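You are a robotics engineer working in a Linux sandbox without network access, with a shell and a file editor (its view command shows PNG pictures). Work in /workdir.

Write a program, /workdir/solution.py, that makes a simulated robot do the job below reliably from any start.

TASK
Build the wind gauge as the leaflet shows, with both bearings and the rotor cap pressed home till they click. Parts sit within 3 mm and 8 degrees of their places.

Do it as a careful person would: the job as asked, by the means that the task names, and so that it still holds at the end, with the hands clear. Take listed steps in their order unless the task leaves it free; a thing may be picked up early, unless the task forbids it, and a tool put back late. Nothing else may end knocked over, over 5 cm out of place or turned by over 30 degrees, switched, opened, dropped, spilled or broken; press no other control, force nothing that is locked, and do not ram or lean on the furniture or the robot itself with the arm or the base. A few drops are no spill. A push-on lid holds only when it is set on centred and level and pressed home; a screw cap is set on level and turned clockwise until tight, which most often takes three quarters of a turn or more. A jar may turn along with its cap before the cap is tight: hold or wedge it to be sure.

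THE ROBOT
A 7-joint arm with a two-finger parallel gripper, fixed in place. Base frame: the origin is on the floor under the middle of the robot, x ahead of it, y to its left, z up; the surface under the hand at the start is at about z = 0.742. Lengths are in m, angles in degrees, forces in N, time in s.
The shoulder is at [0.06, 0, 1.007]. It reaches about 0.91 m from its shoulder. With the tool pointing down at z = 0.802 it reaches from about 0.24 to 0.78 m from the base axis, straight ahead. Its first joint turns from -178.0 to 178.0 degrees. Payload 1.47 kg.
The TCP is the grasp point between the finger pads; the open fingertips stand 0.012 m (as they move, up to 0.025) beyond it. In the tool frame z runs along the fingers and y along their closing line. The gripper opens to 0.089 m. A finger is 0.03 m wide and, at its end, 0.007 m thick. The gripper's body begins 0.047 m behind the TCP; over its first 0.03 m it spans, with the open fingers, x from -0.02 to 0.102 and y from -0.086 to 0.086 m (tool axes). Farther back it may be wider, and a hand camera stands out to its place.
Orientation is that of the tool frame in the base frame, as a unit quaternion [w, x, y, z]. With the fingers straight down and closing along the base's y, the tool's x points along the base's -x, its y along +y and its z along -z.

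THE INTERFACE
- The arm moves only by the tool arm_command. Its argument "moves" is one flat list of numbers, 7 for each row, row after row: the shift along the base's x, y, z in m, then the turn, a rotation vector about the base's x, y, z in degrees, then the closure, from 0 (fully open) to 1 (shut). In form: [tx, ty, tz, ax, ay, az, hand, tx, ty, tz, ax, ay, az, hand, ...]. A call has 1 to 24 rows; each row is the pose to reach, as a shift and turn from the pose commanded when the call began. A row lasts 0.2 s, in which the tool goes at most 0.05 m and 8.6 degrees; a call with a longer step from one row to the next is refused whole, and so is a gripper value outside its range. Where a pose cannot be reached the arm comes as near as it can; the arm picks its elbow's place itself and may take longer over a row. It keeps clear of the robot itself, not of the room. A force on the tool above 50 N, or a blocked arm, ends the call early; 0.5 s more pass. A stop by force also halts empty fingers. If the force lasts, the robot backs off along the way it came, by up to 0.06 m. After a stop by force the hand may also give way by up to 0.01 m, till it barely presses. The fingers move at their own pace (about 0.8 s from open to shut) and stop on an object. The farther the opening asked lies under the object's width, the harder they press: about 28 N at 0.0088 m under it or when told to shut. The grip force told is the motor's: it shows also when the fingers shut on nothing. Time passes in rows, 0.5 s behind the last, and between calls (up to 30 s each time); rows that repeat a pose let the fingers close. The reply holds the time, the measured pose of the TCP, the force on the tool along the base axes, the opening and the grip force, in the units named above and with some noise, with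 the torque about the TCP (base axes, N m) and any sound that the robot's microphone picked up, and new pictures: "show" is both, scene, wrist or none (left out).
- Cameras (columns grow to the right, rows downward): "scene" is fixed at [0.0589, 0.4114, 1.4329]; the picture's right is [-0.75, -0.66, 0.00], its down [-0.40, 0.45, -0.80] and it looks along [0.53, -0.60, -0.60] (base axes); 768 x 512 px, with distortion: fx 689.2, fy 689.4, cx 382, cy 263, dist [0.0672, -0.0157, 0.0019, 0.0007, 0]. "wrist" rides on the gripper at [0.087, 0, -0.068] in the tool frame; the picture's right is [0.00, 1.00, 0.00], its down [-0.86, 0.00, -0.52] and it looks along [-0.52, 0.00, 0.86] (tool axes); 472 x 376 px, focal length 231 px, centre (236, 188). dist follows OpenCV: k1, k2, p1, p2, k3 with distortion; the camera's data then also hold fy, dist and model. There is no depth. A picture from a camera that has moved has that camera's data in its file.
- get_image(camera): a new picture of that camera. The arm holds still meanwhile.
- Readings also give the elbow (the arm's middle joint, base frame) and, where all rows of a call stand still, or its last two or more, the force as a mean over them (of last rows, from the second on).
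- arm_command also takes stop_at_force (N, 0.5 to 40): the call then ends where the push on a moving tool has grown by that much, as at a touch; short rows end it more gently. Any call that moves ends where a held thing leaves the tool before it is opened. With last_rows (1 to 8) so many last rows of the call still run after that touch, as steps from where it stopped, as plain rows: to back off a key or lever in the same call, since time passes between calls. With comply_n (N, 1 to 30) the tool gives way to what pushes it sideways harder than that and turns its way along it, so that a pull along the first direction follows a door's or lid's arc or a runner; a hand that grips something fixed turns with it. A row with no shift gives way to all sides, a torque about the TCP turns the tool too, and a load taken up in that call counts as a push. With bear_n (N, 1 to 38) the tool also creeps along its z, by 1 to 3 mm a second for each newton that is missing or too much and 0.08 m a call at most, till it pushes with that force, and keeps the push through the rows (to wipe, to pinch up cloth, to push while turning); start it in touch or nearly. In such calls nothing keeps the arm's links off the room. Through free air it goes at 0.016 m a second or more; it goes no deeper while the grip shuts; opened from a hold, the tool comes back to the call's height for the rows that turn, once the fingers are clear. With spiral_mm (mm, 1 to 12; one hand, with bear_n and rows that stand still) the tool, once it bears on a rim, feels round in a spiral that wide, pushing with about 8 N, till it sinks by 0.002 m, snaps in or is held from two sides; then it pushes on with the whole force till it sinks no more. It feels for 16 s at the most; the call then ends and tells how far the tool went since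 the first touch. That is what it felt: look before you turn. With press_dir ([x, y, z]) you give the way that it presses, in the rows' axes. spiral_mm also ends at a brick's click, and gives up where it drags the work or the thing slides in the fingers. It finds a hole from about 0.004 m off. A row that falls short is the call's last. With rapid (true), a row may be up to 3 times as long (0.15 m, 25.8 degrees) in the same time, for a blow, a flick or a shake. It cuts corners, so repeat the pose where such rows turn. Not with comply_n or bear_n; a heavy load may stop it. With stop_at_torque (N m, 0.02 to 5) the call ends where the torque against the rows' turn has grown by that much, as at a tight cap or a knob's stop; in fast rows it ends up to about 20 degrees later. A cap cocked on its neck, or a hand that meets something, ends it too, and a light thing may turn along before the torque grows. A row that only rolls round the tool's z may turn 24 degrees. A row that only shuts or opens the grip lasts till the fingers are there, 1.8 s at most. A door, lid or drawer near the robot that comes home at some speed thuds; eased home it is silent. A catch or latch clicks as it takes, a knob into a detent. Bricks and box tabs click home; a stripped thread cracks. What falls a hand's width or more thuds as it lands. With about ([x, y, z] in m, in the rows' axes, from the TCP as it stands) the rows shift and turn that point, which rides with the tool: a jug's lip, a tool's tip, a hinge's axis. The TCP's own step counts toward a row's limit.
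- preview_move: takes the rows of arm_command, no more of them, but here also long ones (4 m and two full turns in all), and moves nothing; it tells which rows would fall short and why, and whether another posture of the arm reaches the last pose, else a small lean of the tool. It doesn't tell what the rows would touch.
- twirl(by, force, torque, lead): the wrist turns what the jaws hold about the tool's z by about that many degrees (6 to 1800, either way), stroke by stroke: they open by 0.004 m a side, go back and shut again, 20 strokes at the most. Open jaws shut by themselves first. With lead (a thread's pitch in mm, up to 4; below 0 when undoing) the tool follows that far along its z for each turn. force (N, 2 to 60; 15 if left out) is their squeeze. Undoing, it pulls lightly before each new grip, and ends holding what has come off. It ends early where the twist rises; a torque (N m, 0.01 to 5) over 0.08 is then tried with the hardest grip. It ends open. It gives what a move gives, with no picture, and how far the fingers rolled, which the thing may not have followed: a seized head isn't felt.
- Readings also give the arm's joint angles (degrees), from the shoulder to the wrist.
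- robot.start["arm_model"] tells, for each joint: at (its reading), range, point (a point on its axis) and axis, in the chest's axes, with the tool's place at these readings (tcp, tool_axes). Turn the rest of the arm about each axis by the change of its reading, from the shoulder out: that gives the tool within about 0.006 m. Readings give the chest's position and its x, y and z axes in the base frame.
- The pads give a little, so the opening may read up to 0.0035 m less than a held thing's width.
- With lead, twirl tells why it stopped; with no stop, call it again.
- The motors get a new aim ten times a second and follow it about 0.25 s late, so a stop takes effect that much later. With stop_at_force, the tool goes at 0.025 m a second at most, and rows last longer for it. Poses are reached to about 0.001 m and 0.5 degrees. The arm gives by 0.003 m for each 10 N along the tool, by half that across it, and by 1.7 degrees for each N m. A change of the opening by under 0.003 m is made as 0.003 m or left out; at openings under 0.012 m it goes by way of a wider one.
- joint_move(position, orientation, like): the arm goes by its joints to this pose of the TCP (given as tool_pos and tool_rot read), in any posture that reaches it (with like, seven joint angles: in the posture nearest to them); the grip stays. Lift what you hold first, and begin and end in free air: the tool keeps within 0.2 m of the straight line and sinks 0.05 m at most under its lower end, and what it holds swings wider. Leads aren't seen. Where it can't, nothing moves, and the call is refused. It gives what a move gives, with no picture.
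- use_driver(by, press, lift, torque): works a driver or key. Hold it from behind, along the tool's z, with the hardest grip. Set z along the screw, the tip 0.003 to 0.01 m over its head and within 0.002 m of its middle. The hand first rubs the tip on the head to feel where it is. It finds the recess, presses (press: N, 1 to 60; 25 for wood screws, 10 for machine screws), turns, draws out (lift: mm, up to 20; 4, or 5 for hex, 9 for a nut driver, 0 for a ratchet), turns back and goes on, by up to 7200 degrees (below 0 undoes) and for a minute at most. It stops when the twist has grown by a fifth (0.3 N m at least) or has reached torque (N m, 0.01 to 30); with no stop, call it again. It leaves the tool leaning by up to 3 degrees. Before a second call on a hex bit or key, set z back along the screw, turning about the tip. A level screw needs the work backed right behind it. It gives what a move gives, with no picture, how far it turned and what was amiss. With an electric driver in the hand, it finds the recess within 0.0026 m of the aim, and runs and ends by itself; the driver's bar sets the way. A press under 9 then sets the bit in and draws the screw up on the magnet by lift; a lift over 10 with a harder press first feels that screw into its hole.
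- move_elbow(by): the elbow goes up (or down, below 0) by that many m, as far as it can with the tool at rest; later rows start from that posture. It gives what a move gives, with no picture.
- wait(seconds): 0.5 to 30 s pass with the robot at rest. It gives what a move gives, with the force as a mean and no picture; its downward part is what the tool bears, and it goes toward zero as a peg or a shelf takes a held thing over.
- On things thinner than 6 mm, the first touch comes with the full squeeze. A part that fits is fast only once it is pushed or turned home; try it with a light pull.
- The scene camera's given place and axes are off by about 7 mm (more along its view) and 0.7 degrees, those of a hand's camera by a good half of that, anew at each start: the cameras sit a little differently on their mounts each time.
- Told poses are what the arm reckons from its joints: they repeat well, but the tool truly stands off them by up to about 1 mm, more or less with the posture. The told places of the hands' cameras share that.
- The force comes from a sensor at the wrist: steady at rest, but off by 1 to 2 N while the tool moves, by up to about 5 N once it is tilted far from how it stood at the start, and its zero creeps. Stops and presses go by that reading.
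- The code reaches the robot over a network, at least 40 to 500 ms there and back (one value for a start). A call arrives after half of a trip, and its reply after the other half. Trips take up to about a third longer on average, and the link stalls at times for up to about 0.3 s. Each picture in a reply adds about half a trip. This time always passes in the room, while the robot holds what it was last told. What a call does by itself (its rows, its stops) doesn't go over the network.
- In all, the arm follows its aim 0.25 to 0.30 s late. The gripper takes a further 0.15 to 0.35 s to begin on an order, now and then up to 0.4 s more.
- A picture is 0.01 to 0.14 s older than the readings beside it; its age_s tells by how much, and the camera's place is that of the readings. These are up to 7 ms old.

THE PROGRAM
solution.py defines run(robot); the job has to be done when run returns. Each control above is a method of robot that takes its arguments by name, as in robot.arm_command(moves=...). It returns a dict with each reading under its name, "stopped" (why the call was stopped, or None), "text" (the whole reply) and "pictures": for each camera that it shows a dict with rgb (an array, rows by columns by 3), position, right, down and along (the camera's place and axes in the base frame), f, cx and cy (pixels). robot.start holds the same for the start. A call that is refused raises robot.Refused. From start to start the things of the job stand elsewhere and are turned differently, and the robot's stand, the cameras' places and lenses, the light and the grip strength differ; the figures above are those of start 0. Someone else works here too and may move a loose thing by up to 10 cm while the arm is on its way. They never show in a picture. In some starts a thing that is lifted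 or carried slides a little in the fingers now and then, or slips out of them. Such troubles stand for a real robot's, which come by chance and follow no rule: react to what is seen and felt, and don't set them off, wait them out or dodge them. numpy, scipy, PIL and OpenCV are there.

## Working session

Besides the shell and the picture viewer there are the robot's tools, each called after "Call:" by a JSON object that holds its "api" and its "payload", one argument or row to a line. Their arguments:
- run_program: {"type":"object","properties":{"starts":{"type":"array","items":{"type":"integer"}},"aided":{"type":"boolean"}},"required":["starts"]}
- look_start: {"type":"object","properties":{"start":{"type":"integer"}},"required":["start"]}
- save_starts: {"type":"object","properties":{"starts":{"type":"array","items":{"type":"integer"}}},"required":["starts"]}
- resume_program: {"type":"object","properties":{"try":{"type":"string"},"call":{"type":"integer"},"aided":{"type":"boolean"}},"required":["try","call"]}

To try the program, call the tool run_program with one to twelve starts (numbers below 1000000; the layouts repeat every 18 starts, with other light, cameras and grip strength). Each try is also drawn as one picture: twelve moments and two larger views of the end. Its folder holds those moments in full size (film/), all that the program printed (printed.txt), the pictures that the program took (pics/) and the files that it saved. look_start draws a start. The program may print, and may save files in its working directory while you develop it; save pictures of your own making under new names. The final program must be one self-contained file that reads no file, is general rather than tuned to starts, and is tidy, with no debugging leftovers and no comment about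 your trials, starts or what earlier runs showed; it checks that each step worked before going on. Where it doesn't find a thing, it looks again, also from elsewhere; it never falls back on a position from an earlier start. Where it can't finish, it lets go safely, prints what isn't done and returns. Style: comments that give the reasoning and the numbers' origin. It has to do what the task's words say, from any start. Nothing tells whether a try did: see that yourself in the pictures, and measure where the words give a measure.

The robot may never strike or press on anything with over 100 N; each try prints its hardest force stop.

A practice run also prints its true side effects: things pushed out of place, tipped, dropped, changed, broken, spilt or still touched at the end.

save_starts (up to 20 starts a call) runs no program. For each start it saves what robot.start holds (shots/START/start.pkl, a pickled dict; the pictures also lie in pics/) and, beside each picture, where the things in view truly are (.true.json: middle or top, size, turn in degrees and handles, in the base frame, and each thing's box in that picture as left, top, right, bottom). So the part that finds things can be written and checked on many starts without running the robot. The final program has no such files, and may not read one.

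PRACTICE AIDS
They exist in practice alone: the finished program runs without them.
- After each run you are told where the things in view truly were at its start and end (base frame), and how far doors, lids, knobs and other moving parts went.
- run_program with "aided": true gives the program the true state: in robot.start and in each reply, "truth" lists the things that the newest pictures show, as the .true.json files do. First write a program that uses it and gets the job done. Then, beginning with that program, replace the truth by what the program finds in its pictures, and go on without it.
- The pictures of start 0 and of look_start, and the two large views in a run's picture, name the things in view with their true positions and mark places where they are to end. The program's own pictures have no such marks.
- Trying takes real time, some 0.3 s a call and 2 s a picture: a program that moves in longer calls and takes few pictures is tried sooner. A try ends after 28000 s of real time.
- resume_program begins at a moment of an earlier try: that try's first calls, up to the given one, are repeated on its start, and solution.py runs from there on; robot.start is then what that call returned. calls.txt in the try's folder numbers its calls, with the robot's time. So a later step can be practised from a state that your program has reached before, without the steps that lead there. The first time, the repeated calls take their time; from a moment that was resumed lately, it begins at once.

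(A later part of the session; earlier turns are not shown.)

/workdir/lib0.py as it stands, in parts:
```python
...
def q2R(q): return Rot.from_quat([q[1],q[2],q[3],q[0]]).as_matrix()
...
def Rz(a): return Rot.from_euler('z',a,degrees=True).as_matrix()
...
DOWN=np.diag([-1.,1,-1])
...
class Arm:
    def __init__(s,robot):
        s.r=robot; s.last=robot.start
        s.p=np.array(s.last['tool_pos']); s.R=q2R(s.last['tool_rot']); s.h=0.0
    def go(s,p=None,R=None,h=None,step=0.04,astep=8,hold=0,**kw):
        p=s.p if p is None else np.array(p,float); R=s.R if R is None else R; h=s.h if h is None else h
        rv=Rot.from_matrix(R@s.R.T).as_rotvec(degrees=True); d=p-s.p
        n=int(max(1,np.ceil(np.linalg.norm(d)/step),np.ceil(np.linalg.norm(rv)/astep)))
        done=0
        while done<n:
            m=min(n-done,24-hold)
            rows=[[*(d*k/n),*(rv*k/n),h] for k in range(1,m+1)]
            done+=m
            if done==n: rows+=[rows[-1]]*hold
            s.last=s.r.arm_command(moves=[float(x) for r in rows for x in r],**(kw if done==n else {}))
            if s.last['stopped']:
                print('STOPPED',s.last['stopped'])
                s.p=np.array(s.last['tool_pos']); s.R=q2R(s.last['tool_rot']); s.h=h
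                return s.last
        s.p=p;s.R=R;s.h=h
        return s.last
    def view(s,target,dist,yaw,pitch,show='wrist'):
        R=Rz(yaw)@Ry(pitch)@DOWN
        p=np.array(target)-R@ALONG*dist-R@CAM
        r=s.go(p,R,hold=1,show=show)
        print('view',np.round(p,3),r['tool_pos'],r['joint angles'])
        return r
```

View /workdir/v/a.png

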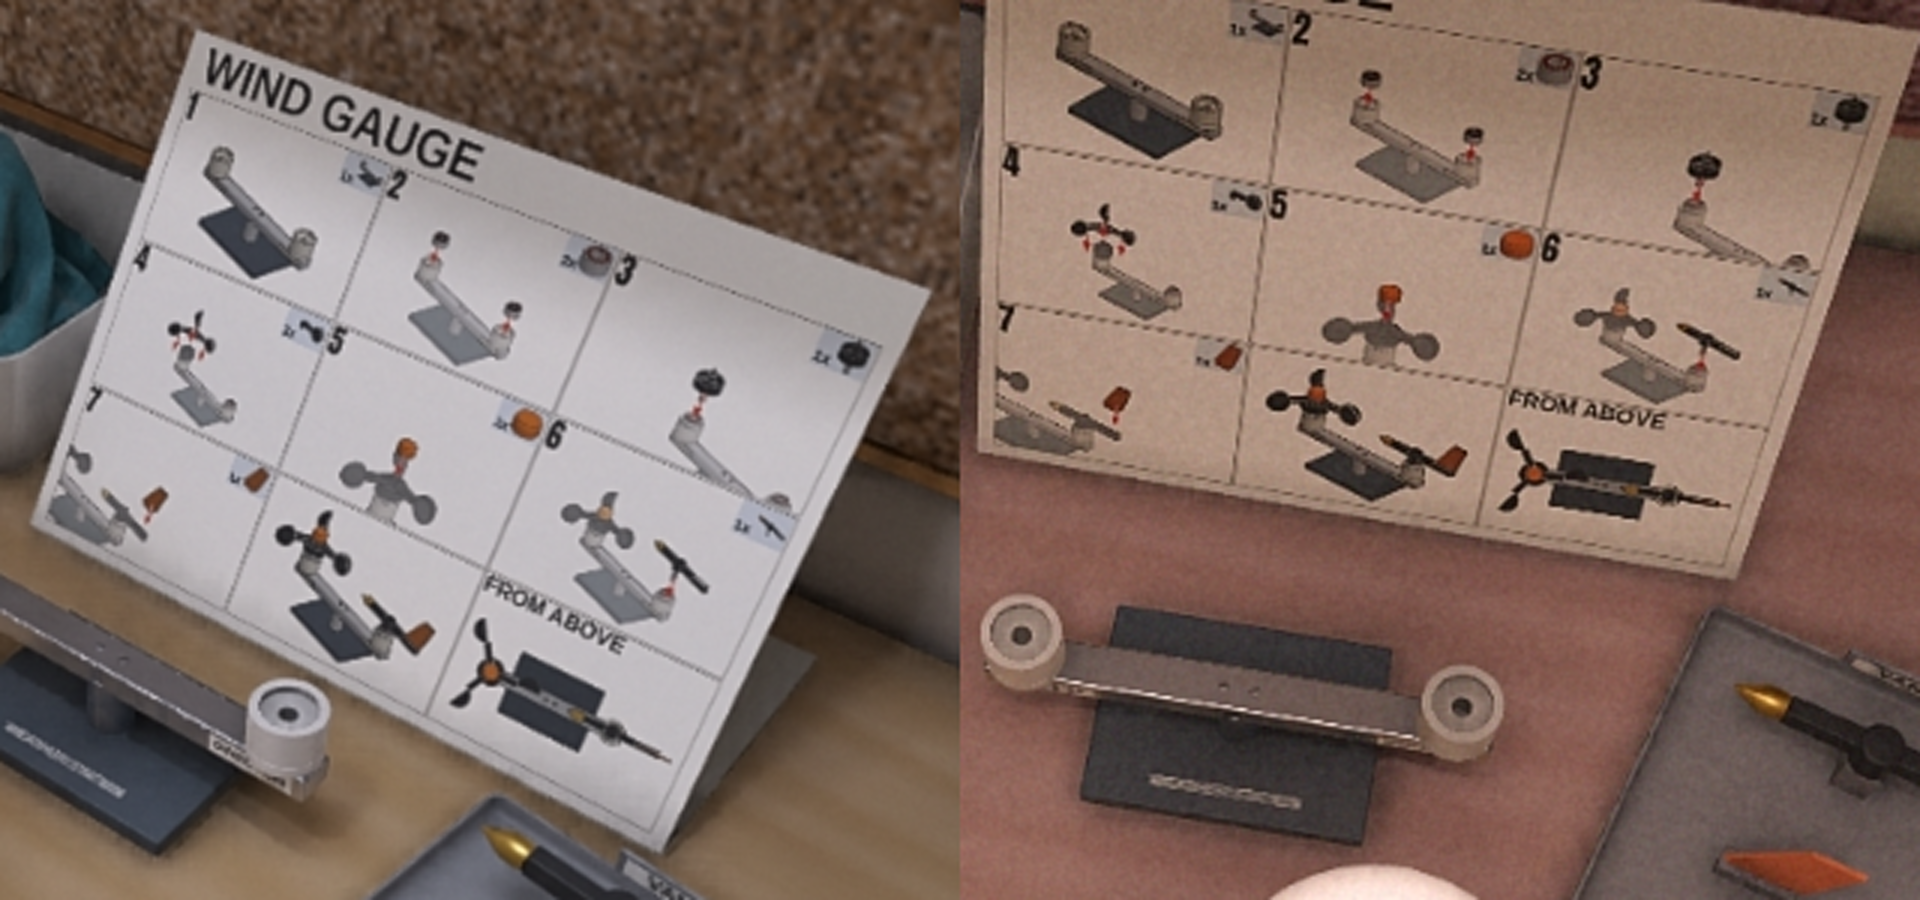

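```bash
cd /workdir && cat lib0.py > solution.py; cat >> solution.py <<'EOF'
def run(robot):
    a=Arm(robot)
    print(robot.start['truth'])
    print(dir(robot))
    r=a.go([0.45,-0.2,1.05],show='both'); print(r['text']); print(r.keys())
    o=np.array([0.803,-0.049,0.742]); ex=Rz(-5)@[0,-0.42,0]; ey=Rz(-5)@[0.15,0,0.26]
    for v in (0.7,0.43,0.18):
        for u in (0.18,0.5,0.82):
            a.view(o+ex*u+ey*v,0.175,-5,-15)
    a.go([0.55,-0.2,1.0],DOWN)
    # arm
    a.view([0.643,-0.187,0.80],0.25,-5,0)
    a.view([0.653,-0.077,0.834],0.15,-5,0)
    a.view([0.653,-0.077,0.834],0.15,-5,31)
    a.view([0.633,-0.297,0.82],0.17,-5,-25)
    a.go([0.55,-0.2,0.95],DOWN)
    # rotor tray
    a.go([0.6,0.1,0.95],DOWN)
    a.view([0.64,0.12,0.76],0.25,-5,0)
    a.view([0.64,0.12,0.76],0.25,-5,31)
    a.view([0.701,0.179,0.80],0.15,-5,15)
    a.view([0.701,0.179,0.79],0.16,-5,-30)
    a.view([0.576,0.099,0.78],0.15,-5,31)
    a.view([0.576,0.099,0.77],0.15,-5,0)
    a.view([0.576,0.099,0.77],0.16,-5,-25)
    a.go([0.5,0.1,0.95],DOWN)
    a.go([0.5,-0.45,0.95],DOWN)
    a.view([0.56,-0.49,0.76],0.25,-1,0)
    a.view([0.56,-0.49,0.76],0.25,-1,25)
    a.view([0.629,-0.489,0.79],0.16,-1,10)
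    a.view([0.629,-0.489,0.79],0.2,-1,-20)
    a.view([0.554,-0.471,0.78],0.17,-1,-25)
    a.view([0.485,-0.449,0.76],0.15,-1,0)
    a.go([0.4,-0.45,0.95],DOWN)
EOF
```

```text
(no output)
```

Call:
{"api": "run_program", "payload": {
  "starts": [0],
  "aided": true
}}

```text
start 0: the program ran to its end; ended at 65 s after 33 calls; force stops 0; side effects: none; picture: runs/002_start0/film.png
truly, at the start (base frame, m): wind gauge arm middle [0.643, -0.187, 0.788], turned -95.0 degrees; rotor hub middle [0.701, 0.179, 0.781], turned -95.0 degrees; wind scoop middle [0.726, 0.086, 0.767], turned -95.0 degrees; wind scoop middle [0.651, 0.093, 0.767], turned -95.0 degrees; wind scoop middle [0.576, 0.099, 0.767], turned -95.0 degrees; wind vane middle [0.629, -0.489, 0.774], turned -91.0 degrees; tail fin middle [0.554, -0.471, 0.781], turned -91.0 degrees; sealed bearing middle [0.485, -0.449, 0.753], turned -91.0 degrees; sealed bearing middle [0.484, -0.524, 0.753], turned -91.0 degrees; rotor cap middle [0.602, 0.188, 0.754], turned -95.0 degrees; vane parts tray middle [0.559, -0.491, 0.759], turned -91.0 degrees
truly, at the end (base frame, m): wind gauge arm middle [0.643, -0.187, 0.788], turned -95.0 degrees; rotor hub middle [0.701, 0.179, 0.781], turned -95.0 degrees; wind scoop middle [0.726, 0.086, 0.767], turned -95.0 degrees; wind scoop middle [0.651, 0.093, 0.767], turned -95.0 degrees; wind scoop middle [0.576, 0.099, 0.767], turned -95.0 degrees; wind vane middle [0.629, -0.489, 0.774], turned -91.0 degrees; tail fin middle [0.554, -0.471, 0.781], turned -91.0 degrees; sealed bearing middle [0.485, -0.449, 0.753], turned -91.0 degrees; rotor cap middle [0.602, 0.188, 0.754], turned -95.0 degrees
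 14.9, 20.0, -12.2, 88.6, 174.4]
view [ 0.865 -0.265  1.002] [0.7686, -0.1702, 1.0106] [-16.8, 58.1, 11.5, 25.0, -8.4, 86.1, 172.0]
view [ 0.853 -0.399  1.002] [0.7676, -0.1797, 1.0116] [-17.4, 58.9, 11.1, 23.4, -7.9, 86.5, 170.9]
view [ 0.836 -0.128  0.932] [0.7503, 0.0915, 0.9421] [36.9, 47.8, -48.2, 68.3, 35.2, 66.2, 175.4]
view [ 0.824 -0.262  0.932] [0.7387, -0.0431, 0.9415] [27.8, 43.6, -48.1, 75.3, 35.8, 63.6, 162.1]
view [ 0.813 -0.396  0.932] [0.7271, -0.1761, 0.9415] [13.0, 45.4, -46.1, 70.9, 37.7, 66.0, 150.5]
view [ 0.799 -0.125  0.867] [0.7134, 0.0953, 0.8766] [44.1, 44.1, -47.5, 86.9, 36.1, 52.9, 172.6]
view [ 0.787 -0.258  0.867] [0.701, -0.0392, 0.877] [33.8, 40.2, -47.5, 92.7, 37.4, 50.9, 158.4]
view [ 0.775 -0.392  0.867] [0.6899, -0.1732, 0.8765] [19.3, 42.3, -46.9, 88.8, 40.7, 53.8, 144.7]
view [ 0.601 -0.183  0.946] [0.5152, 0.0354, 0.9555] [86.4, 29.2, -93.4, 115.5, 30.3, 72.9, 164.6]
view [ 0.662 -0.078  0.894] [0.5773, 0.1406, 0.9047] [70.8, 40.0, -71.0, 100.9, 40.0, 72.9, 172.4]
view [ 0.692 -0.08   0.881] [0.6045, 0.1391, 0.8914] [32.6, 76.0, -86.4, 39.9, 76.0, 130.5, 174.9]
view [ 0.6   -0.294  0.89 ] [0.5124, -0.0739, 0.8999] [77.3, 87.0, -107.5, 140.2, 94.4, 86.5, 120.0]
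view [0.598 0.124 0.906] [0.5116, 0.3297, 0.9425] [84.8, 90.0, -117.8, 90.1, 89.8, 119.1, 175.4]
view [0.679 0.117 0.907] [0.5134, 0.3294, 0.9414] [84.3, 87.6, -115.5, 88.4, 87.9, 118.2, 175.1]
view [0.726 0.177 0.856] [0.5143, 0.3322, 0.9391] [84.5, 88.0, -115.4, 88.1, 88.0, 117.8, 175.5]
view [0.67  0.182 0.852] [0.4849, 0.3351, 0.9359] [106.6, 99.6, -116.2, 112.7, 88.4, 97.6, 175.2]
view [0.615 0.096 0.827] [0.4299, 0.2487, 0.9103] [73.6, 76.1, -96.4, 84.5, 68.6, 137.7, 163.0]
view [0.585 0.098 0.83 ] [0.3999, 0.2511, 0.9143] [102.2, 87.5, -113.1, 116.9, 74.1, 118.7, 161.2]
view [0.551 0.101 0.834] [0.3656, 0.2543, 0.9186] [120.7, 113.4, -122.0, 138.3, 84.7, 113.0, 167.3]
view [ 0.518 -0.489  0.906] [0.3315, -0.3361, 0.9895] [44.0, 25.2, -102.0, 115.4, 16.7, 75.7, 110.4]
view [ 0.583 -0.49   0.91 ] [0.398, -0.3372, 0.9941] [12.3, 44.2, -71.1, 82.3, 12.0, 100.8, 116.0]
view [ 0.645 -0.489  0.857] [0.4595, -0.3368, 0.9411] [12.0, 43.2, -67.1, 86.8, 23.4, 87.6, 119.2]
view [ 0.578 -0.488  0.881] [0.3924, -0.3354, 0.964] [53.9, 16.4, -107.2, 123.5, 28.6, 57.7, 108.0]
view [ 0.52 -0.47  0.85] [0.3344, -0.3178, 0.9343] [64.8, 25.4, -123.3, 137.9, 42.4, 55.2, 91.6]
view [ 0.494 -0.449  0.82 ] [0.3087, -0.2964, 0.9044] [53.5, 28.8, -105.2, 133.3, 22.4, 62.4, 108.8]
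```

```bash
cd /workdir && ls runs/002_start0 runs/002_start0/*/ | head -100; head -c 6000 runs/002_start0/printed.txt | tail -c 4000; cat runs/002_start0/calls.txt | cut -c1-300 | head -20
```

```text
runs/002_start0:
calls.txt
film
film.png
pics
printed.txt
solution.py

runs/002_start0/film/:
00_0s.png
01_3s.png
02_9s.png
03_15s.png
04_21s.png
05_28s.png
06_39s.png
07_44s.png
08_50s.png
09_55s.png
10_61s.png
11_65s.png

runs/002_start0/pics/:
000_scene.json
000_scene.png
000_wrist.json
000_wrist.png
001_scene.json
001_scene.png
001_wrist.json
001_wrist.png
002_wrist.json
002_wrist.png
003_wrist.json
003_wrist.png
004_wrist.json
004_wrist.png
006_wrist.json
006_wrist.png
007_wrist.json
007_wrist.png
008_wrist.json
008_wrist.png
010_wrist.json
010_wrist.png
011_wrist.json
011_wrist.png
012_wrist.json
012_wrist.png
015_wrist.json
015_wrist.png
016_wrist.json
016_wrist.png
018_wrist.json
018_wrist.png
019_wrist.json
019_wrist.png
023_wrist.json
023_wrist.png
024_wrist.json
024_wrist.png
026_wrist.json
026_wrist.png
027_wrist.json
027_wrist.png
028_wrist.json
028_wrist.png
030_wrist.json
030_wrist.png
031_wrist.json
031_wrist.png
035_wrist.json
035_wrist.png
037_wrist.json
037_wrist.png
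038_wrist.json
038_wrist.png
039_wrist.json
039_wrist.png
040_wrist.json
040_wrist.png
042_wrist.json
042_wrist.png
name': 'rotor cap', 'centre': [0.602, 0.188, 0.754], 'size': [0.03, 0.03, 0.016], 'yaw': -95.0, 'tilt': 0, 'foot_top_z': [0.746, 0.762]}, {'name': 'vane parts tray', 'centre': [0.559, -0.491, 0.759], 'size': [0.22, 0.25, 0.034], 'yaw': -91.0, 'tilt': 0, 'foot_top_z': [0.742, 0.776]}]
['Refused', '__class__', '__copy__', '__deepcopy__', '__delattr__', '__dict__', '__dir__', '__doc__', '__eq__', '__firstlineno__', '__format__', '__ge__', '__getattr__', '__getattribute__', '__getstate__', '__gt__', '__hash__', '__init__', '__init_subclass__', '__le__', '__lt__', '__module__', '__ne__', '__new__', '__reduce__', '__reduce_ex__', '__repr__', '__setattr__', '__sizeof__', '__static_attributes__', '__str__', '__subclasshook__', '__weakref__', '_answer', '_n', 'start']
clock: 3.0
tool_pos: [0.4492, -0.2005, 1.0498]
tool_rot: [-0.001, 0.0, 1.0, 0.001]
ft_force: [0.4, -0.3, -0.2]
wrist_torque: [0.05, 0.05, 0.0]
width: 0.0888
grip_force: 0.1
joint angles: [-50.0, -8.6, 21.0, 112.0, 3.2, 76.2, 150.1]
elbow: [0.0769, 0.009, 1.3039]
joints allow a turn about the tool's z of: [20.0, -330.0]
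chest position: [-0.0, -0.0001, 1.0071]
chest axes: [[1.0, 0.0, 0.0], [0.0, 1.0, 0.0], [0.0, 0.0, 1.0]]
dict_keys(['stopped', 'text', 'clock', 'tool_pos', 'tool_rot', 'ft_force', 'wrist_torque', 'width', 'grip_force', 'joint angles', 'elbow', "joints allow a turn about the tool's z of", 'chest position', 'chest axes', 'truth', 'pictures'])
view [ 0.877 -0.131  1.002] [0.7728, -0.1478, 1.0129] [-14.9, 60.7, 14.9, 20.0, -12.2, 88.6, 174.4]
view [ 0.865 -0.265  1.002] [0.7686, -0.1702, 1.0106] [-16.8, 58.1, 11.5, 25.0, -8.4, 86.1, 172.0]
view [ 0.853 -0.399  1.002] [0.7676, -0.1797, 1.0116] [-17.4, 58.9, 11.1, 23.4, -7.9, 86.5, 170.9]
view [ 0.836 -0.128  0.932] [0.7503, 0.0915, 0.9421] [36.9, 47.8, -48.2, 68.3, 35.2, 66.2, 175.4]
view [ 0.824 -0.262  0.932] [0.7387, -0.0431, 0.9415] [27.8, 43.6, -48.1, 75.3, 35.8, 63.6, 162.1]
view [ 0.813 -0.396  0.932] [0.7271, -0.1761, 0.9415] [13.0, 45.4, -46.1, 70.9, 37.7, 66.0, 150.5]
view [ 0.799 -0.125  0.867] [0.7134, 0.0953, 0.8766] [44.1, 44.1, -47.5, 86.9, 36.1, 52.9, 172.6]
view [ 0.787 -0.258  0.867] [0.701, -0.0392, 0.877] [33.8, 40.2, -47.5, 92.7, 37.4, 50.9, 158.4]
view [ 0.775 -0.392  0.867] [0.6899, -0.1732, 0.8765] [19.3, 42.3, -46.9, 88.8, 40.7, 53.8, 144.7]
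view [ 0.601 -0.183  0.946] [0.5152, 0.0354, 0.9555] [86.4, 29.2, -93.4, 115.5, 30.3, 72.9, 164.6]
view [ 0.662 -0.078  0.894] [0.5773, 0.1406, 0.9047] [70.8, 40.0, -71.0, 100.9, 40.0, 72.9, 172.4]
view [ 0.692 -0.08   0.881] [0.6045, 0.1391, 0.8914] [32.6, 76.0, -86.4, 39.9, 76.0, 130.5, 174.9]
view [ 0.6   -0.294  0.89 ] [0.5124, -0.0739, 0.8999] [77.3, 87.0, -107.5, 140.2, 94.4, 86.5, 120.0]
view [0.598 0.124 0.906] [0.5116, 0.3297, 0.9425] [84.8, 90.0, -117.8, 90.1, 89.8, 119.1, 175.4]
view [0.679 0.117 0.907] [0.5134, 0.3294, 0.9414] [84.3, 87.6, -115.5, 88.4, 87.9, 118.2, 175.1]
view [0.726 0.177 0.856] [0.5143, 0.3322, 0.9391] [84.5, 88.0, -115.4, 88.1, 88.0, 117.8, 175.5]
view [0.67  0.182 0.852] [0.4849, 0.3351, 0.9359] [106.6, 99.6, -116.2, 112.7, 88.4, 97.6, 175.2]
view [0.615 0.096 0.827] [0.4299, 0.2487, 0.9103] [73.6, 76.1, -96.4, 84.5, 68.6, 137.7, 163.0]
view [0.585 0.098 0.83 ] [0.3999, 0.2511, 0.9143] [102.2, 87.5, -113.1, 116.9, 74.1, 118.7, 161.2]
view [0.551 0.101 0.834] [0.3656, 0.2543, 0.9186] [120.7, 113.4, -122.0, 138.3, 84.7, 113.0, 167.3]
view [ 0.518 -0.489  0.906] [0.3315, -0.3361, 0.9895] [44.0, 25.2, -102.0, 115.4, 16.7, 75.7, 110.4]
view [ 0.583 -0.49   0.91 ] [0.398, -0.3372, 0.9941] [12.3, 44.2, -71.1, 82.3, 12.0, 100.8, 116.0]
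view [ 0.645 -0.489  0.857] [0.4595, -0.3368, 0.9411] [12.0, 43.2, -67.1, 86.8, 23.4, 87.6, 119.2]
view [ 0.578 -0.488  0.881] [0.3924, -0.3354, 0.964] [53.9, 16.4, -107.2, 123.5, 28.6, 57.7, 108.0]
view [ 0.52 -0.47  0.85] [0.3344, -0.3178, 0.9343] [64.8, 25.4, -123.3, 137.9, 42.4, 55.2, 91.6]
view [ 0.494 -0.449  0.82 ] [0.3087, -0.2964, 0.9044] [53.5, 28.8, -105.2, 133.3, 22.4, 62.4, 108.8]
1 3.0 s arm_command
2 5.9 s arm_command
3 6.8 s arm_command
4 8.5 s arm_command
5 11.2 s arm_command
6 12.9 s arm_command
7 14.8 s arm_command
8 17.2 s arm_command
9 18.9 s arm_command
10 20.8 s arm_command
11 24.4 s arm_command
12 25.6 s arm_command
13 28.1 s arm_command
14 29.8 s arm_command
15 33.1 s arm_command
16 34.6 s arm_command
17 36.8 s arm_command
18 37.8 s arm_command
19 38.7 s arm_command
20 39.8 s arm_command
```

View /workdir/runs/002_start0/film.png

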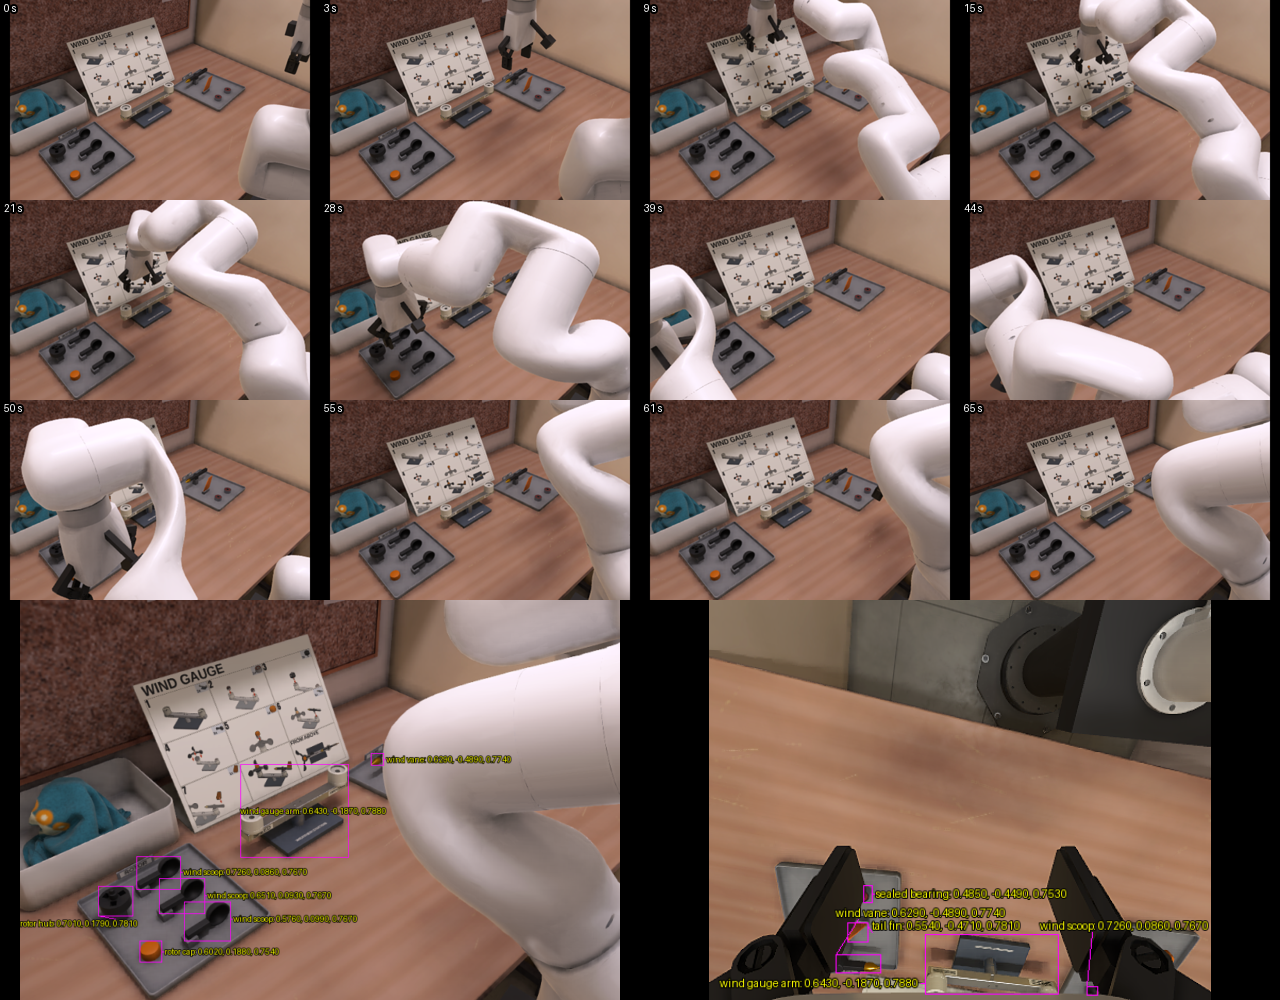

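```bash
cd /workdir && cat > kin.py <<'EOF'
class Kin:
    def __init__(s,start):
        m=start['arm_model']; c=np.array(start['chest position']); A=np.array(start['chest axes']).T
        s.at=np.array(m['at']); s.range=np.array(m['range'])
        s.pt=np.array(m['point'])@A.T+c; s.ax=np.array(m['axis'])@A.T
        s.ax/=np.linalg.norm(s.ax,axis=1)[:,None]
        s.tcp=A@m['tcp']+c; s.R=Rot.from_matrix(A@np.array(m['tool_axes']).T).as_matrix()
    def fk(s,q):
        R=np.eye(3); t=np.zeros(3); P=[];X=[]
        Rs=Rot.from_rotvec(s.ax*np.radians(q-s.at)[:,None]).as_matrix()
        for i in range(7):
            P.append(R@s.pt[i]+t); X.append(R@s.ax[i])
            t=t+R@(s.pt[i]-Rs[i]@s.pt[i]); R=R@Rs[i]
        return R@s.tcp+t,R@s.R,np.array(P),np.array(X)
    def ik(s,p,R,q0,it=80,minj4=12):
        q=np.array(q0,float); lo=s.range[:,0].copy(); hi=s.range[:,1].copy(); lo[3]=minj4
        for _ in range(it):
            pp,RR,P,X=s.fk(q)
            e=np.r_[p-pp,0.3*Rot.from_matrix(R@RR.T).as_rotvec()]
            if np.linalg.norm(e)<1e-4: break
            J=np.vstack([np.cross(X,pp-P).T,0.3*X.T])
            dq=J.T@np.linalg.solve(J@J.T+1e-4*np.eye(6),e)
            dq*=min(1,0.3/np.abs(dq).max())
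            q=np.clip(q+np.degrees(dq),lo,hi)
        return q,np.linalg.norm(e)
EOF
cat lib0.py kin.py > t.py; cat >> t.py <<'EOF'
np.set_printoptions(precision=4,suppress=True,linewidth=150)
d=pickle.load(open('shots/0/start.pkl','rb')); k=Kin(d)
print(k.fk(np.zeros(7)))
for i in range(1,18,4):
    e=pickle.load(open(f'shots/{i}/start.pkl','rb'))
    print(k.fk(np.array(e['joint angles']))[0],e['tool_pos'], Kin(e).fk(np.zeros(7))[0])
for j4 in range(-3,40,4):
    _,_,P,_=k.fk(np.array([0,0,0,j4,0,0,0.])); print(j4,np.linalg.norm(P[5]-P[0]))
EOF
python3 t.py
```

```text
(array([-0.0411, -0.0001,  1.8893]), array([[-1.    ,  0.0002, -0.0001],
       [-0.0002, -1.    , -0.0001],
       [-0.0001, -0.0001,  1.    ]]), array([[ 0.06  , -0.0001,  1.0071],
       [ 0.06  , -0.0001,  1.0071],
       [ 0.06  , -0.0001,  1.3001],
       [ 0.1125, -0.0001,  1.3001],
       [ 0.035 , -0.0001,  1.6426],
       [ 0.035 , -0.0001,  1.6426],
       [-0.0411, -0.0001,  1.7396]]), array([[ 0.    ,  0.    ,  1.    ],
       [-0.0003,  1.    ,  0.    ],
       [-0.0001,  0.    ,  1.    ],
       [-0.0001,  1.    ,  0.    ],
       [-0.0001, -0.    ,  1.    ],
       [-0.0002,  1.    ,  0.    ],
       [-0.0001, -0.0001,  1.    ]]))
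[ 0.3871 -0.0568  1.0537] [0.3873, -0.0573, 1.0539] [-0.0411  0.0001  1.8893]
[0.5231 0.0619 1.038 ] [0.5231, 0.0615, 1.0378] [-0.0411 -0.      1.8894]
[ 0.2832 -0.2959  1.0597] [0.2829, -0.2959, 1.0596] [-0.0408 -0.0002  1.8893]
[ 0.4064 -0.1039  1.1204] [0.4067, -0.1038, 1.1208] [-0.0413 -0.0002  1.8894]
[ 0.4152 -0.0157  1.0546] [0.4151, -0.0157, 1.0541] [-0.041   0.      1.8895]
-3 0.632375775081787
1 0.6370350863005224
5 0.6409239251766546
9 0.6440374513300023
13 0.6463717911763976
17 0.647924041539877
21 0.6486922723858948
25 0.6486755286503243
29 0.6478738311480035
33 0.6462881765529068
37 0.6439205364501263
```

```bash
cd /workdir && python3 - <<'EOF'
s=open('lib0.py').read()
s=s.replace("        p=s.p if p is None","        s.p=np.array(s.last['tool_pos']); s.R=q2R(s.last['tool_rot'])\n        p=s.p if p is None")
s=s.replace("        r=s.go(p,R,hold=1,show=show)","        if stretch(p,R)>0.64: print('skip',p,stretch(p,R)); return\n        r=s.go(p,R,hold=1,show=show)")
s+='''
def stretch(p,R):
    z=R[:,2]; c=np.array(p)-0.2467*z-np.array([0.06,0,1.007]); a=c@z
    return np.hypot(a,np.linalg.norm(c-a*z)-0.076)
'''
open('lib0.py','w').write(s)
EOF
cat lib0.py > solution.py; cat >> solution.py <<'EOF'
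def run(robot):
    a=Arm(robot)
    r=a.go([0.45,-0.2,1.05],Rz(10)@DOWN)
    o=np.array([0.803,-0.049,0.742]); ex=Rz(-5)@[0,-0.42,0]; ey=Rz(-5)@[0.15,0,0.26]
    for v in (0.75,0.47,0.22):
        for u in (0.18,0.5,0.82):
            a.view(o+ex*u+ey*v,0.19,2 if u<0.3 else -5,-35)
    a.go([0.6,-0.2,1.0],Rz(90)@DOWN)
    a.go([0.6,-0.2,1.0],Rz(180)@DOWN)
    a.view([0.643,-0.187,0.80],0.25,175,31)
    a.view([0.653,-0.077,0.834],0.15,175,31)
    a.view([0.653,-0.077,0.834],0.15,175,0)
    a.go([0.6,-0.1,0.95])
    a.go([0.6,0.1,0.95])
    a.view([0.64,0.12,0.76],0.25,175,31)
    a.view([0.701,0.179,0.81],0.14,175,31)
    a.view([0.701,0.179,0.80],0.15,175,5)
    a.view([0.576,0.099,0.78],0.15,175,31)
    a.view([0.576,0.099,0.77],0.15,175,0)
    a.view([0.576,0.099,0.77],0.16,175,-20)
    a.view([0.576,0.099,0.77],0.16,85,-20)
    a.view([0.576,0.099,0.77],0.16,25,-25)
    a.view([0.701,0.179,0.79],0.17,30,-30)
    a.go([0.5,0.1,0.95],Rz(170)@DOWN)
    a.go([0.5,-0.45,0.95])
    a.view([0.56,-0.49,0.76],0.25,179,31)
    a.view([0.629,-0.489,0.79],0.16,179,31)
    a.view([0.485,-0.449,0.76],0.15,179,31)
    a.go([0.45,-0.45,0.95],Rz(90)@DOWN)
    a.view([0.56,-0.489,0.78],0.2,89,-20)
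    a.view([0.629,-0.489,0.79],0.19,-1,-30)
    a.view([0.554,-0.471,0.78],0.17,-1,-30)
    a.view([0.485,-0.449,0.76],0.15,-1,-10)
    a.go([0.4,-0.45,0.95],DOWN)
EOF
```

```text
(no output)
```

Call:
{"api": "run_program", "payload": {
  "starts": [0],
  "aided": true
}}

```text
start 0: the program ran to its end; ended at 76 s after 35 calls; force stops 0; side effects: none; picture: runs/003_start0/film.png
truly, at the start (base frame, m): wind gauge arm middle [0.643, -0.187, 0.788], turned -95.0 degrees; rotor hub middle [0.701, 0.179, 0.781], turned -95.0 degrees; wind scoop middle [0.726, 0.086, 0.767], turned -95.0 degrees; wind scoop middle [0.651, 0.093, 0.767], turned -95.0 degrees; wind scoop middle [0.576, 0.099, 0.767], turned -95.0 degrees; wind vane middle [0.629, -0.489, 0.774], turned -91.0 degrees; tail fin middle [0.554, -0.471, 0.781], turned -91.0 degrees; sealed bearing middle [0.485, -0.449, 0.753], turned -91.0 degrees; sealed bearing middle [0.484, -0.524, 0.753], turned -91.0 degrees; rotor cap middle [0.602, 0.188, 0.754], turned -95.0 degrees; vane parts tray middle [0.559, -0.491, 0.759], turned -91.0 degrees
truly, at the end (base frame, m): wind gauge arm middle [0.643, -0.187, 0.788], turned -95.0 degrees; rotor hub middle [0.701, 0.179, 0.781], turned -95.0 degrees; wind scoop middle [0.726, 0.086, 0.767], turned -95.0 degrees; wind scoop middle [0.651, 0.093, 0.767], turned -95.0 degrees; wind scoop middle [0.576, 0.099, 0.767], turned -95.0 degrees; wind vane middle [0.629, -0.489, 0.774], turned -91.0 degrees; tail fin middle [0.554, -0.471, 0.781], turned -91.0 degrees; sealed bearing middle [0.485, -0.449, 0.753], turned -91.0 degrees; sealed bearing middle [0.484, -0.524, 0.753], turned -91.0 degrees; rotor cap middle [0.602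, 0.188, 0.754], turned -95.0 degrees; vane parts tray middle [0.559, -0.491, 0.759], turned -91.0 degrees
1.0084] [-29.3, 54.1, 19.7, 45.5, -7.8, 47.8, 166.1]
skip [ 0.82176973 -0.39635769  1.0079821 ] 0.6849263906942045
view [ 0.803 -0.133  0.935] [0.8037, -0.1318, 0.935] [-22.4, 38.7, 14.6, 83.2, -0.7, 25.2, 165.0]
view [ 0.792 -0.259  0.935] [0.7916, -0.2598, 0.9356] [-29.8, 43.3, 12.6, 74.9, 3.7, 28.9, 159.1]
view [ 0.78  -0.393  0.935] [0.7808, -0.3919, 0.9348] [-38.5, 58.8, 15.4, 47.5, 4.6, 43.4, 148.4]
view [ 0.766 -0.129  0.87 ] [0.7656, -0.1298, 0.8707] [-22.6, 36.9, 13.4, 97.7, 4.8, 12.0, 159.5]
view [ 0.754 -0.256  0.87 ] [0.7548, -0.2558, 0.87] [-31.4, 41.2, 12.7, 89.7, 9.0, 16.8, 152.9]
view [ 0.743 -0.389  0.87 ] [0.7416, -0.3888, 0.8704] [-42.9, 52.1, 16.5, 70.4, 9.1, 28.5, 142.0]
view [ 0.604 -0.184  0.947] [0.6043, -0.1829, 0.9462] [-76.4, 9.7, 57.3, 126.9, 2.3, 18.0, -18.9]
view [ 0.614 -0.074  0.881] [0.6141, -0.0739, 0.8807] [-43.0, 12.6, 32.5, 132.8, -24.4, 6.5, 15.3]
view [ 0.644 -0.076  0.894] [0.6436, -0.0761, 0.8947] [-37.3, 31.2, 37.1, 93.5, -20.9, 62.0, 10.7]
view [0.601 0.123 0.907] [0.6004, 0.1242, 0.9075] [-23.8, 8.5, 36.6, 129.5, -45.5, 18.4, 56.5]
view [0.662 0.182 0.847] [0.6622, 0.1825, 0.8464] [-9.2, 29.5, 28.7, 110.7, -63.6, 25.2, 72.6]
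view [0.686 0.18  0.859] [0.6861, 0.1801, 0.8594] [-12.3, 45.4, 41.3, 81.4, -34.9, 60.9, 40.5]
view [0.537 0.102 0.827] [0.5367, 0.1025, 0.8267] [-17.7, 10.1, 24.9, 138.8, -82.4, 10.1, 90.3]
view [0.567 0.1   0.83 ] [0.5676, 0.1, 0.8303] [-30.4, 26.2, 44.7, 115.3, -24.5, 48.1, 33.0]
view [0.596 0.097 0.836] [0.5955, 0.0972, 0.8364] [-20.0, 45.0, 40.0, 82.8, -20.6, 80.8, 27.5]
view [0.574 0.079 0.836] [0.5742, 0.0791, 0.8363] [-32.1, 22.3, 36.4, 118.9, 10.6, 40.9, 89.1]
view [0.553 0.088 0.834] [0.5531, 0.0885, 0.8349] [-14.6, 9.3, 25.7, 141.5, 20.4, 6.0, 145.0]
view [0.667 0.159 0.857] [0.6665, 0.1591, 0.8553] [-3.6, 25.2, 18.4, 116.8, 7.0, 11.0, 154.7]
view [ 0.521 -0.489  0.907] [0.5208, -0.4898, 0.9064] [-82.8, 35.9, 37.7, 95.1, 5.8, 35.6, -57.4]
view [ 0.59  -0.488  0.847] [0.5904, -0.488, 0.8472] [-70.8, 48.4, 32.1, 83.5, 1.2, 32.4, -52.6]
view [ 0.446 -0.448  0.807] [0.4455, -0.4489, 0.807] [-95.0, 36.1, 43.0, 117.0, 9.0, 19.0, -68.4]
skip [ 0.55911375 -0.53977315  0.87127656] 0.7340764432604321
view [ 0.572 -0.488  0.866] [0.5717, -0.4877, 0.8657] [-50.5, 39.8, 3.0, 85.0, 32.3, 38.7, 110.1]
view [ 0.514 -0.47   0.847] [0.5146, -0.4703, 0.8466] [-56.6, 32.6, 7.2, 100.0, 35.9, 32.8, 101.9]
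view [ 0.484 -0.449  0.821] [0.4839, -0.4491, 0.8214] [-43.7, 33.5, -5.9, 97.5, 15.9, 43.6, 121.5]
```

```bash
cd /workdir && cat > mont.py <<'EOF'
import sys,cv2,numpy as np,glob,os
# usage: mont.py rundir cols scale rot ids...
d,cols,sc,rot=sys.argv[1],int(sys.argv[2]),float(sys.argv[3]),int(sys.argv[4])
ids=sys.argv[5:]
fs=[f'{d}/pics/{int(i):03d}_wrist.png' for i in ids] if ids else sorted(glob.glob(d+'/pics/*wrist.png'))
ims=[]
for f in fs:
    im=cv2.imread(f)
    if rot: im=im[::-1,::-1]
    im=(255*(im/255.)**float(os.environ.get('G',1))).astype(np.uint8)
    im=cv2.resize(im,None,fx=sc,fy=sc,interpolation=cv2.INTER_CUBIC if sc>1 else cv2.INTER_AREA)
    cv2.putText(im,os.path.basename(f)[:3],(5,20),0,0.7,(0,255,0),2); ims.append(im)
while len(ims)%cols: ims.append(ims[0]*0)
cv2.imwrite('v/a.png',np.vstack([np.hstack(ims[i:i+cols]) for i in range(0,len(ims),cols)]))
EOF
ls runs/003_start0/pics/*wrist.png | xargs -n1 basename | cut -c1-3 | xargs; python3 mont.py runs/003_start0 3 1.3 1 $(ls runs/003_start0/pics/*wrist.png | xargs -n1 basename | cut -c1-3 | sed -n 2,10p)
```

```text
000 002 004 005 006 008 009 011 012 016 018 019 023 024 025 026 028 029 030 032 033 037 039 040 043 044 045
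```

View /workdir/v/a.png

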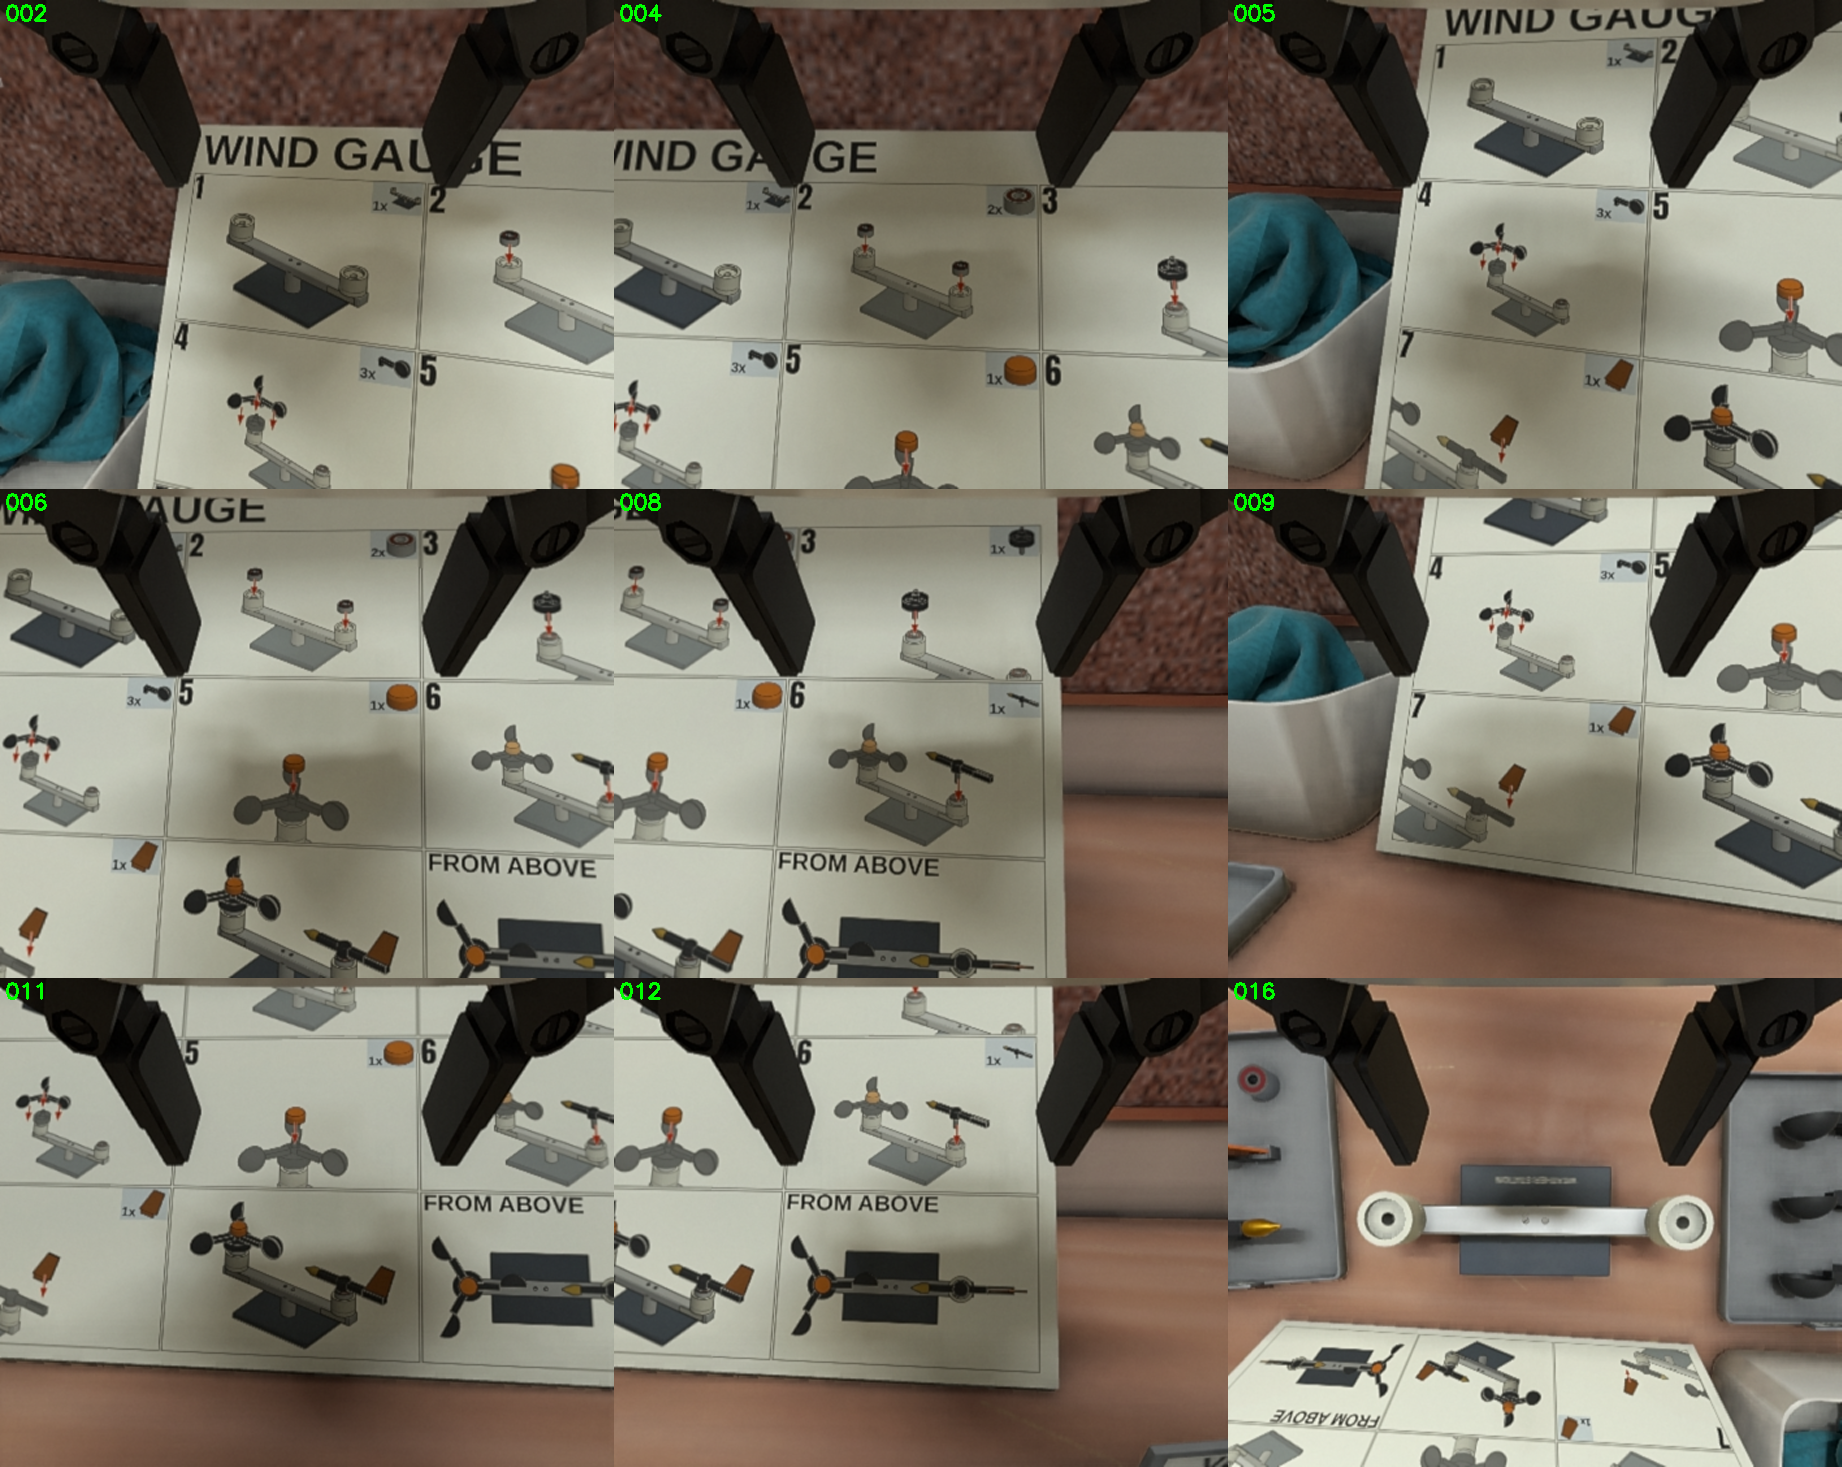

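```bash
cd /workdir && G=0.6 python3 mont.py runs/003_start0 3 1.35 0 18 19 23 24 25 26 28 29 30
```

```text
(no output)
```

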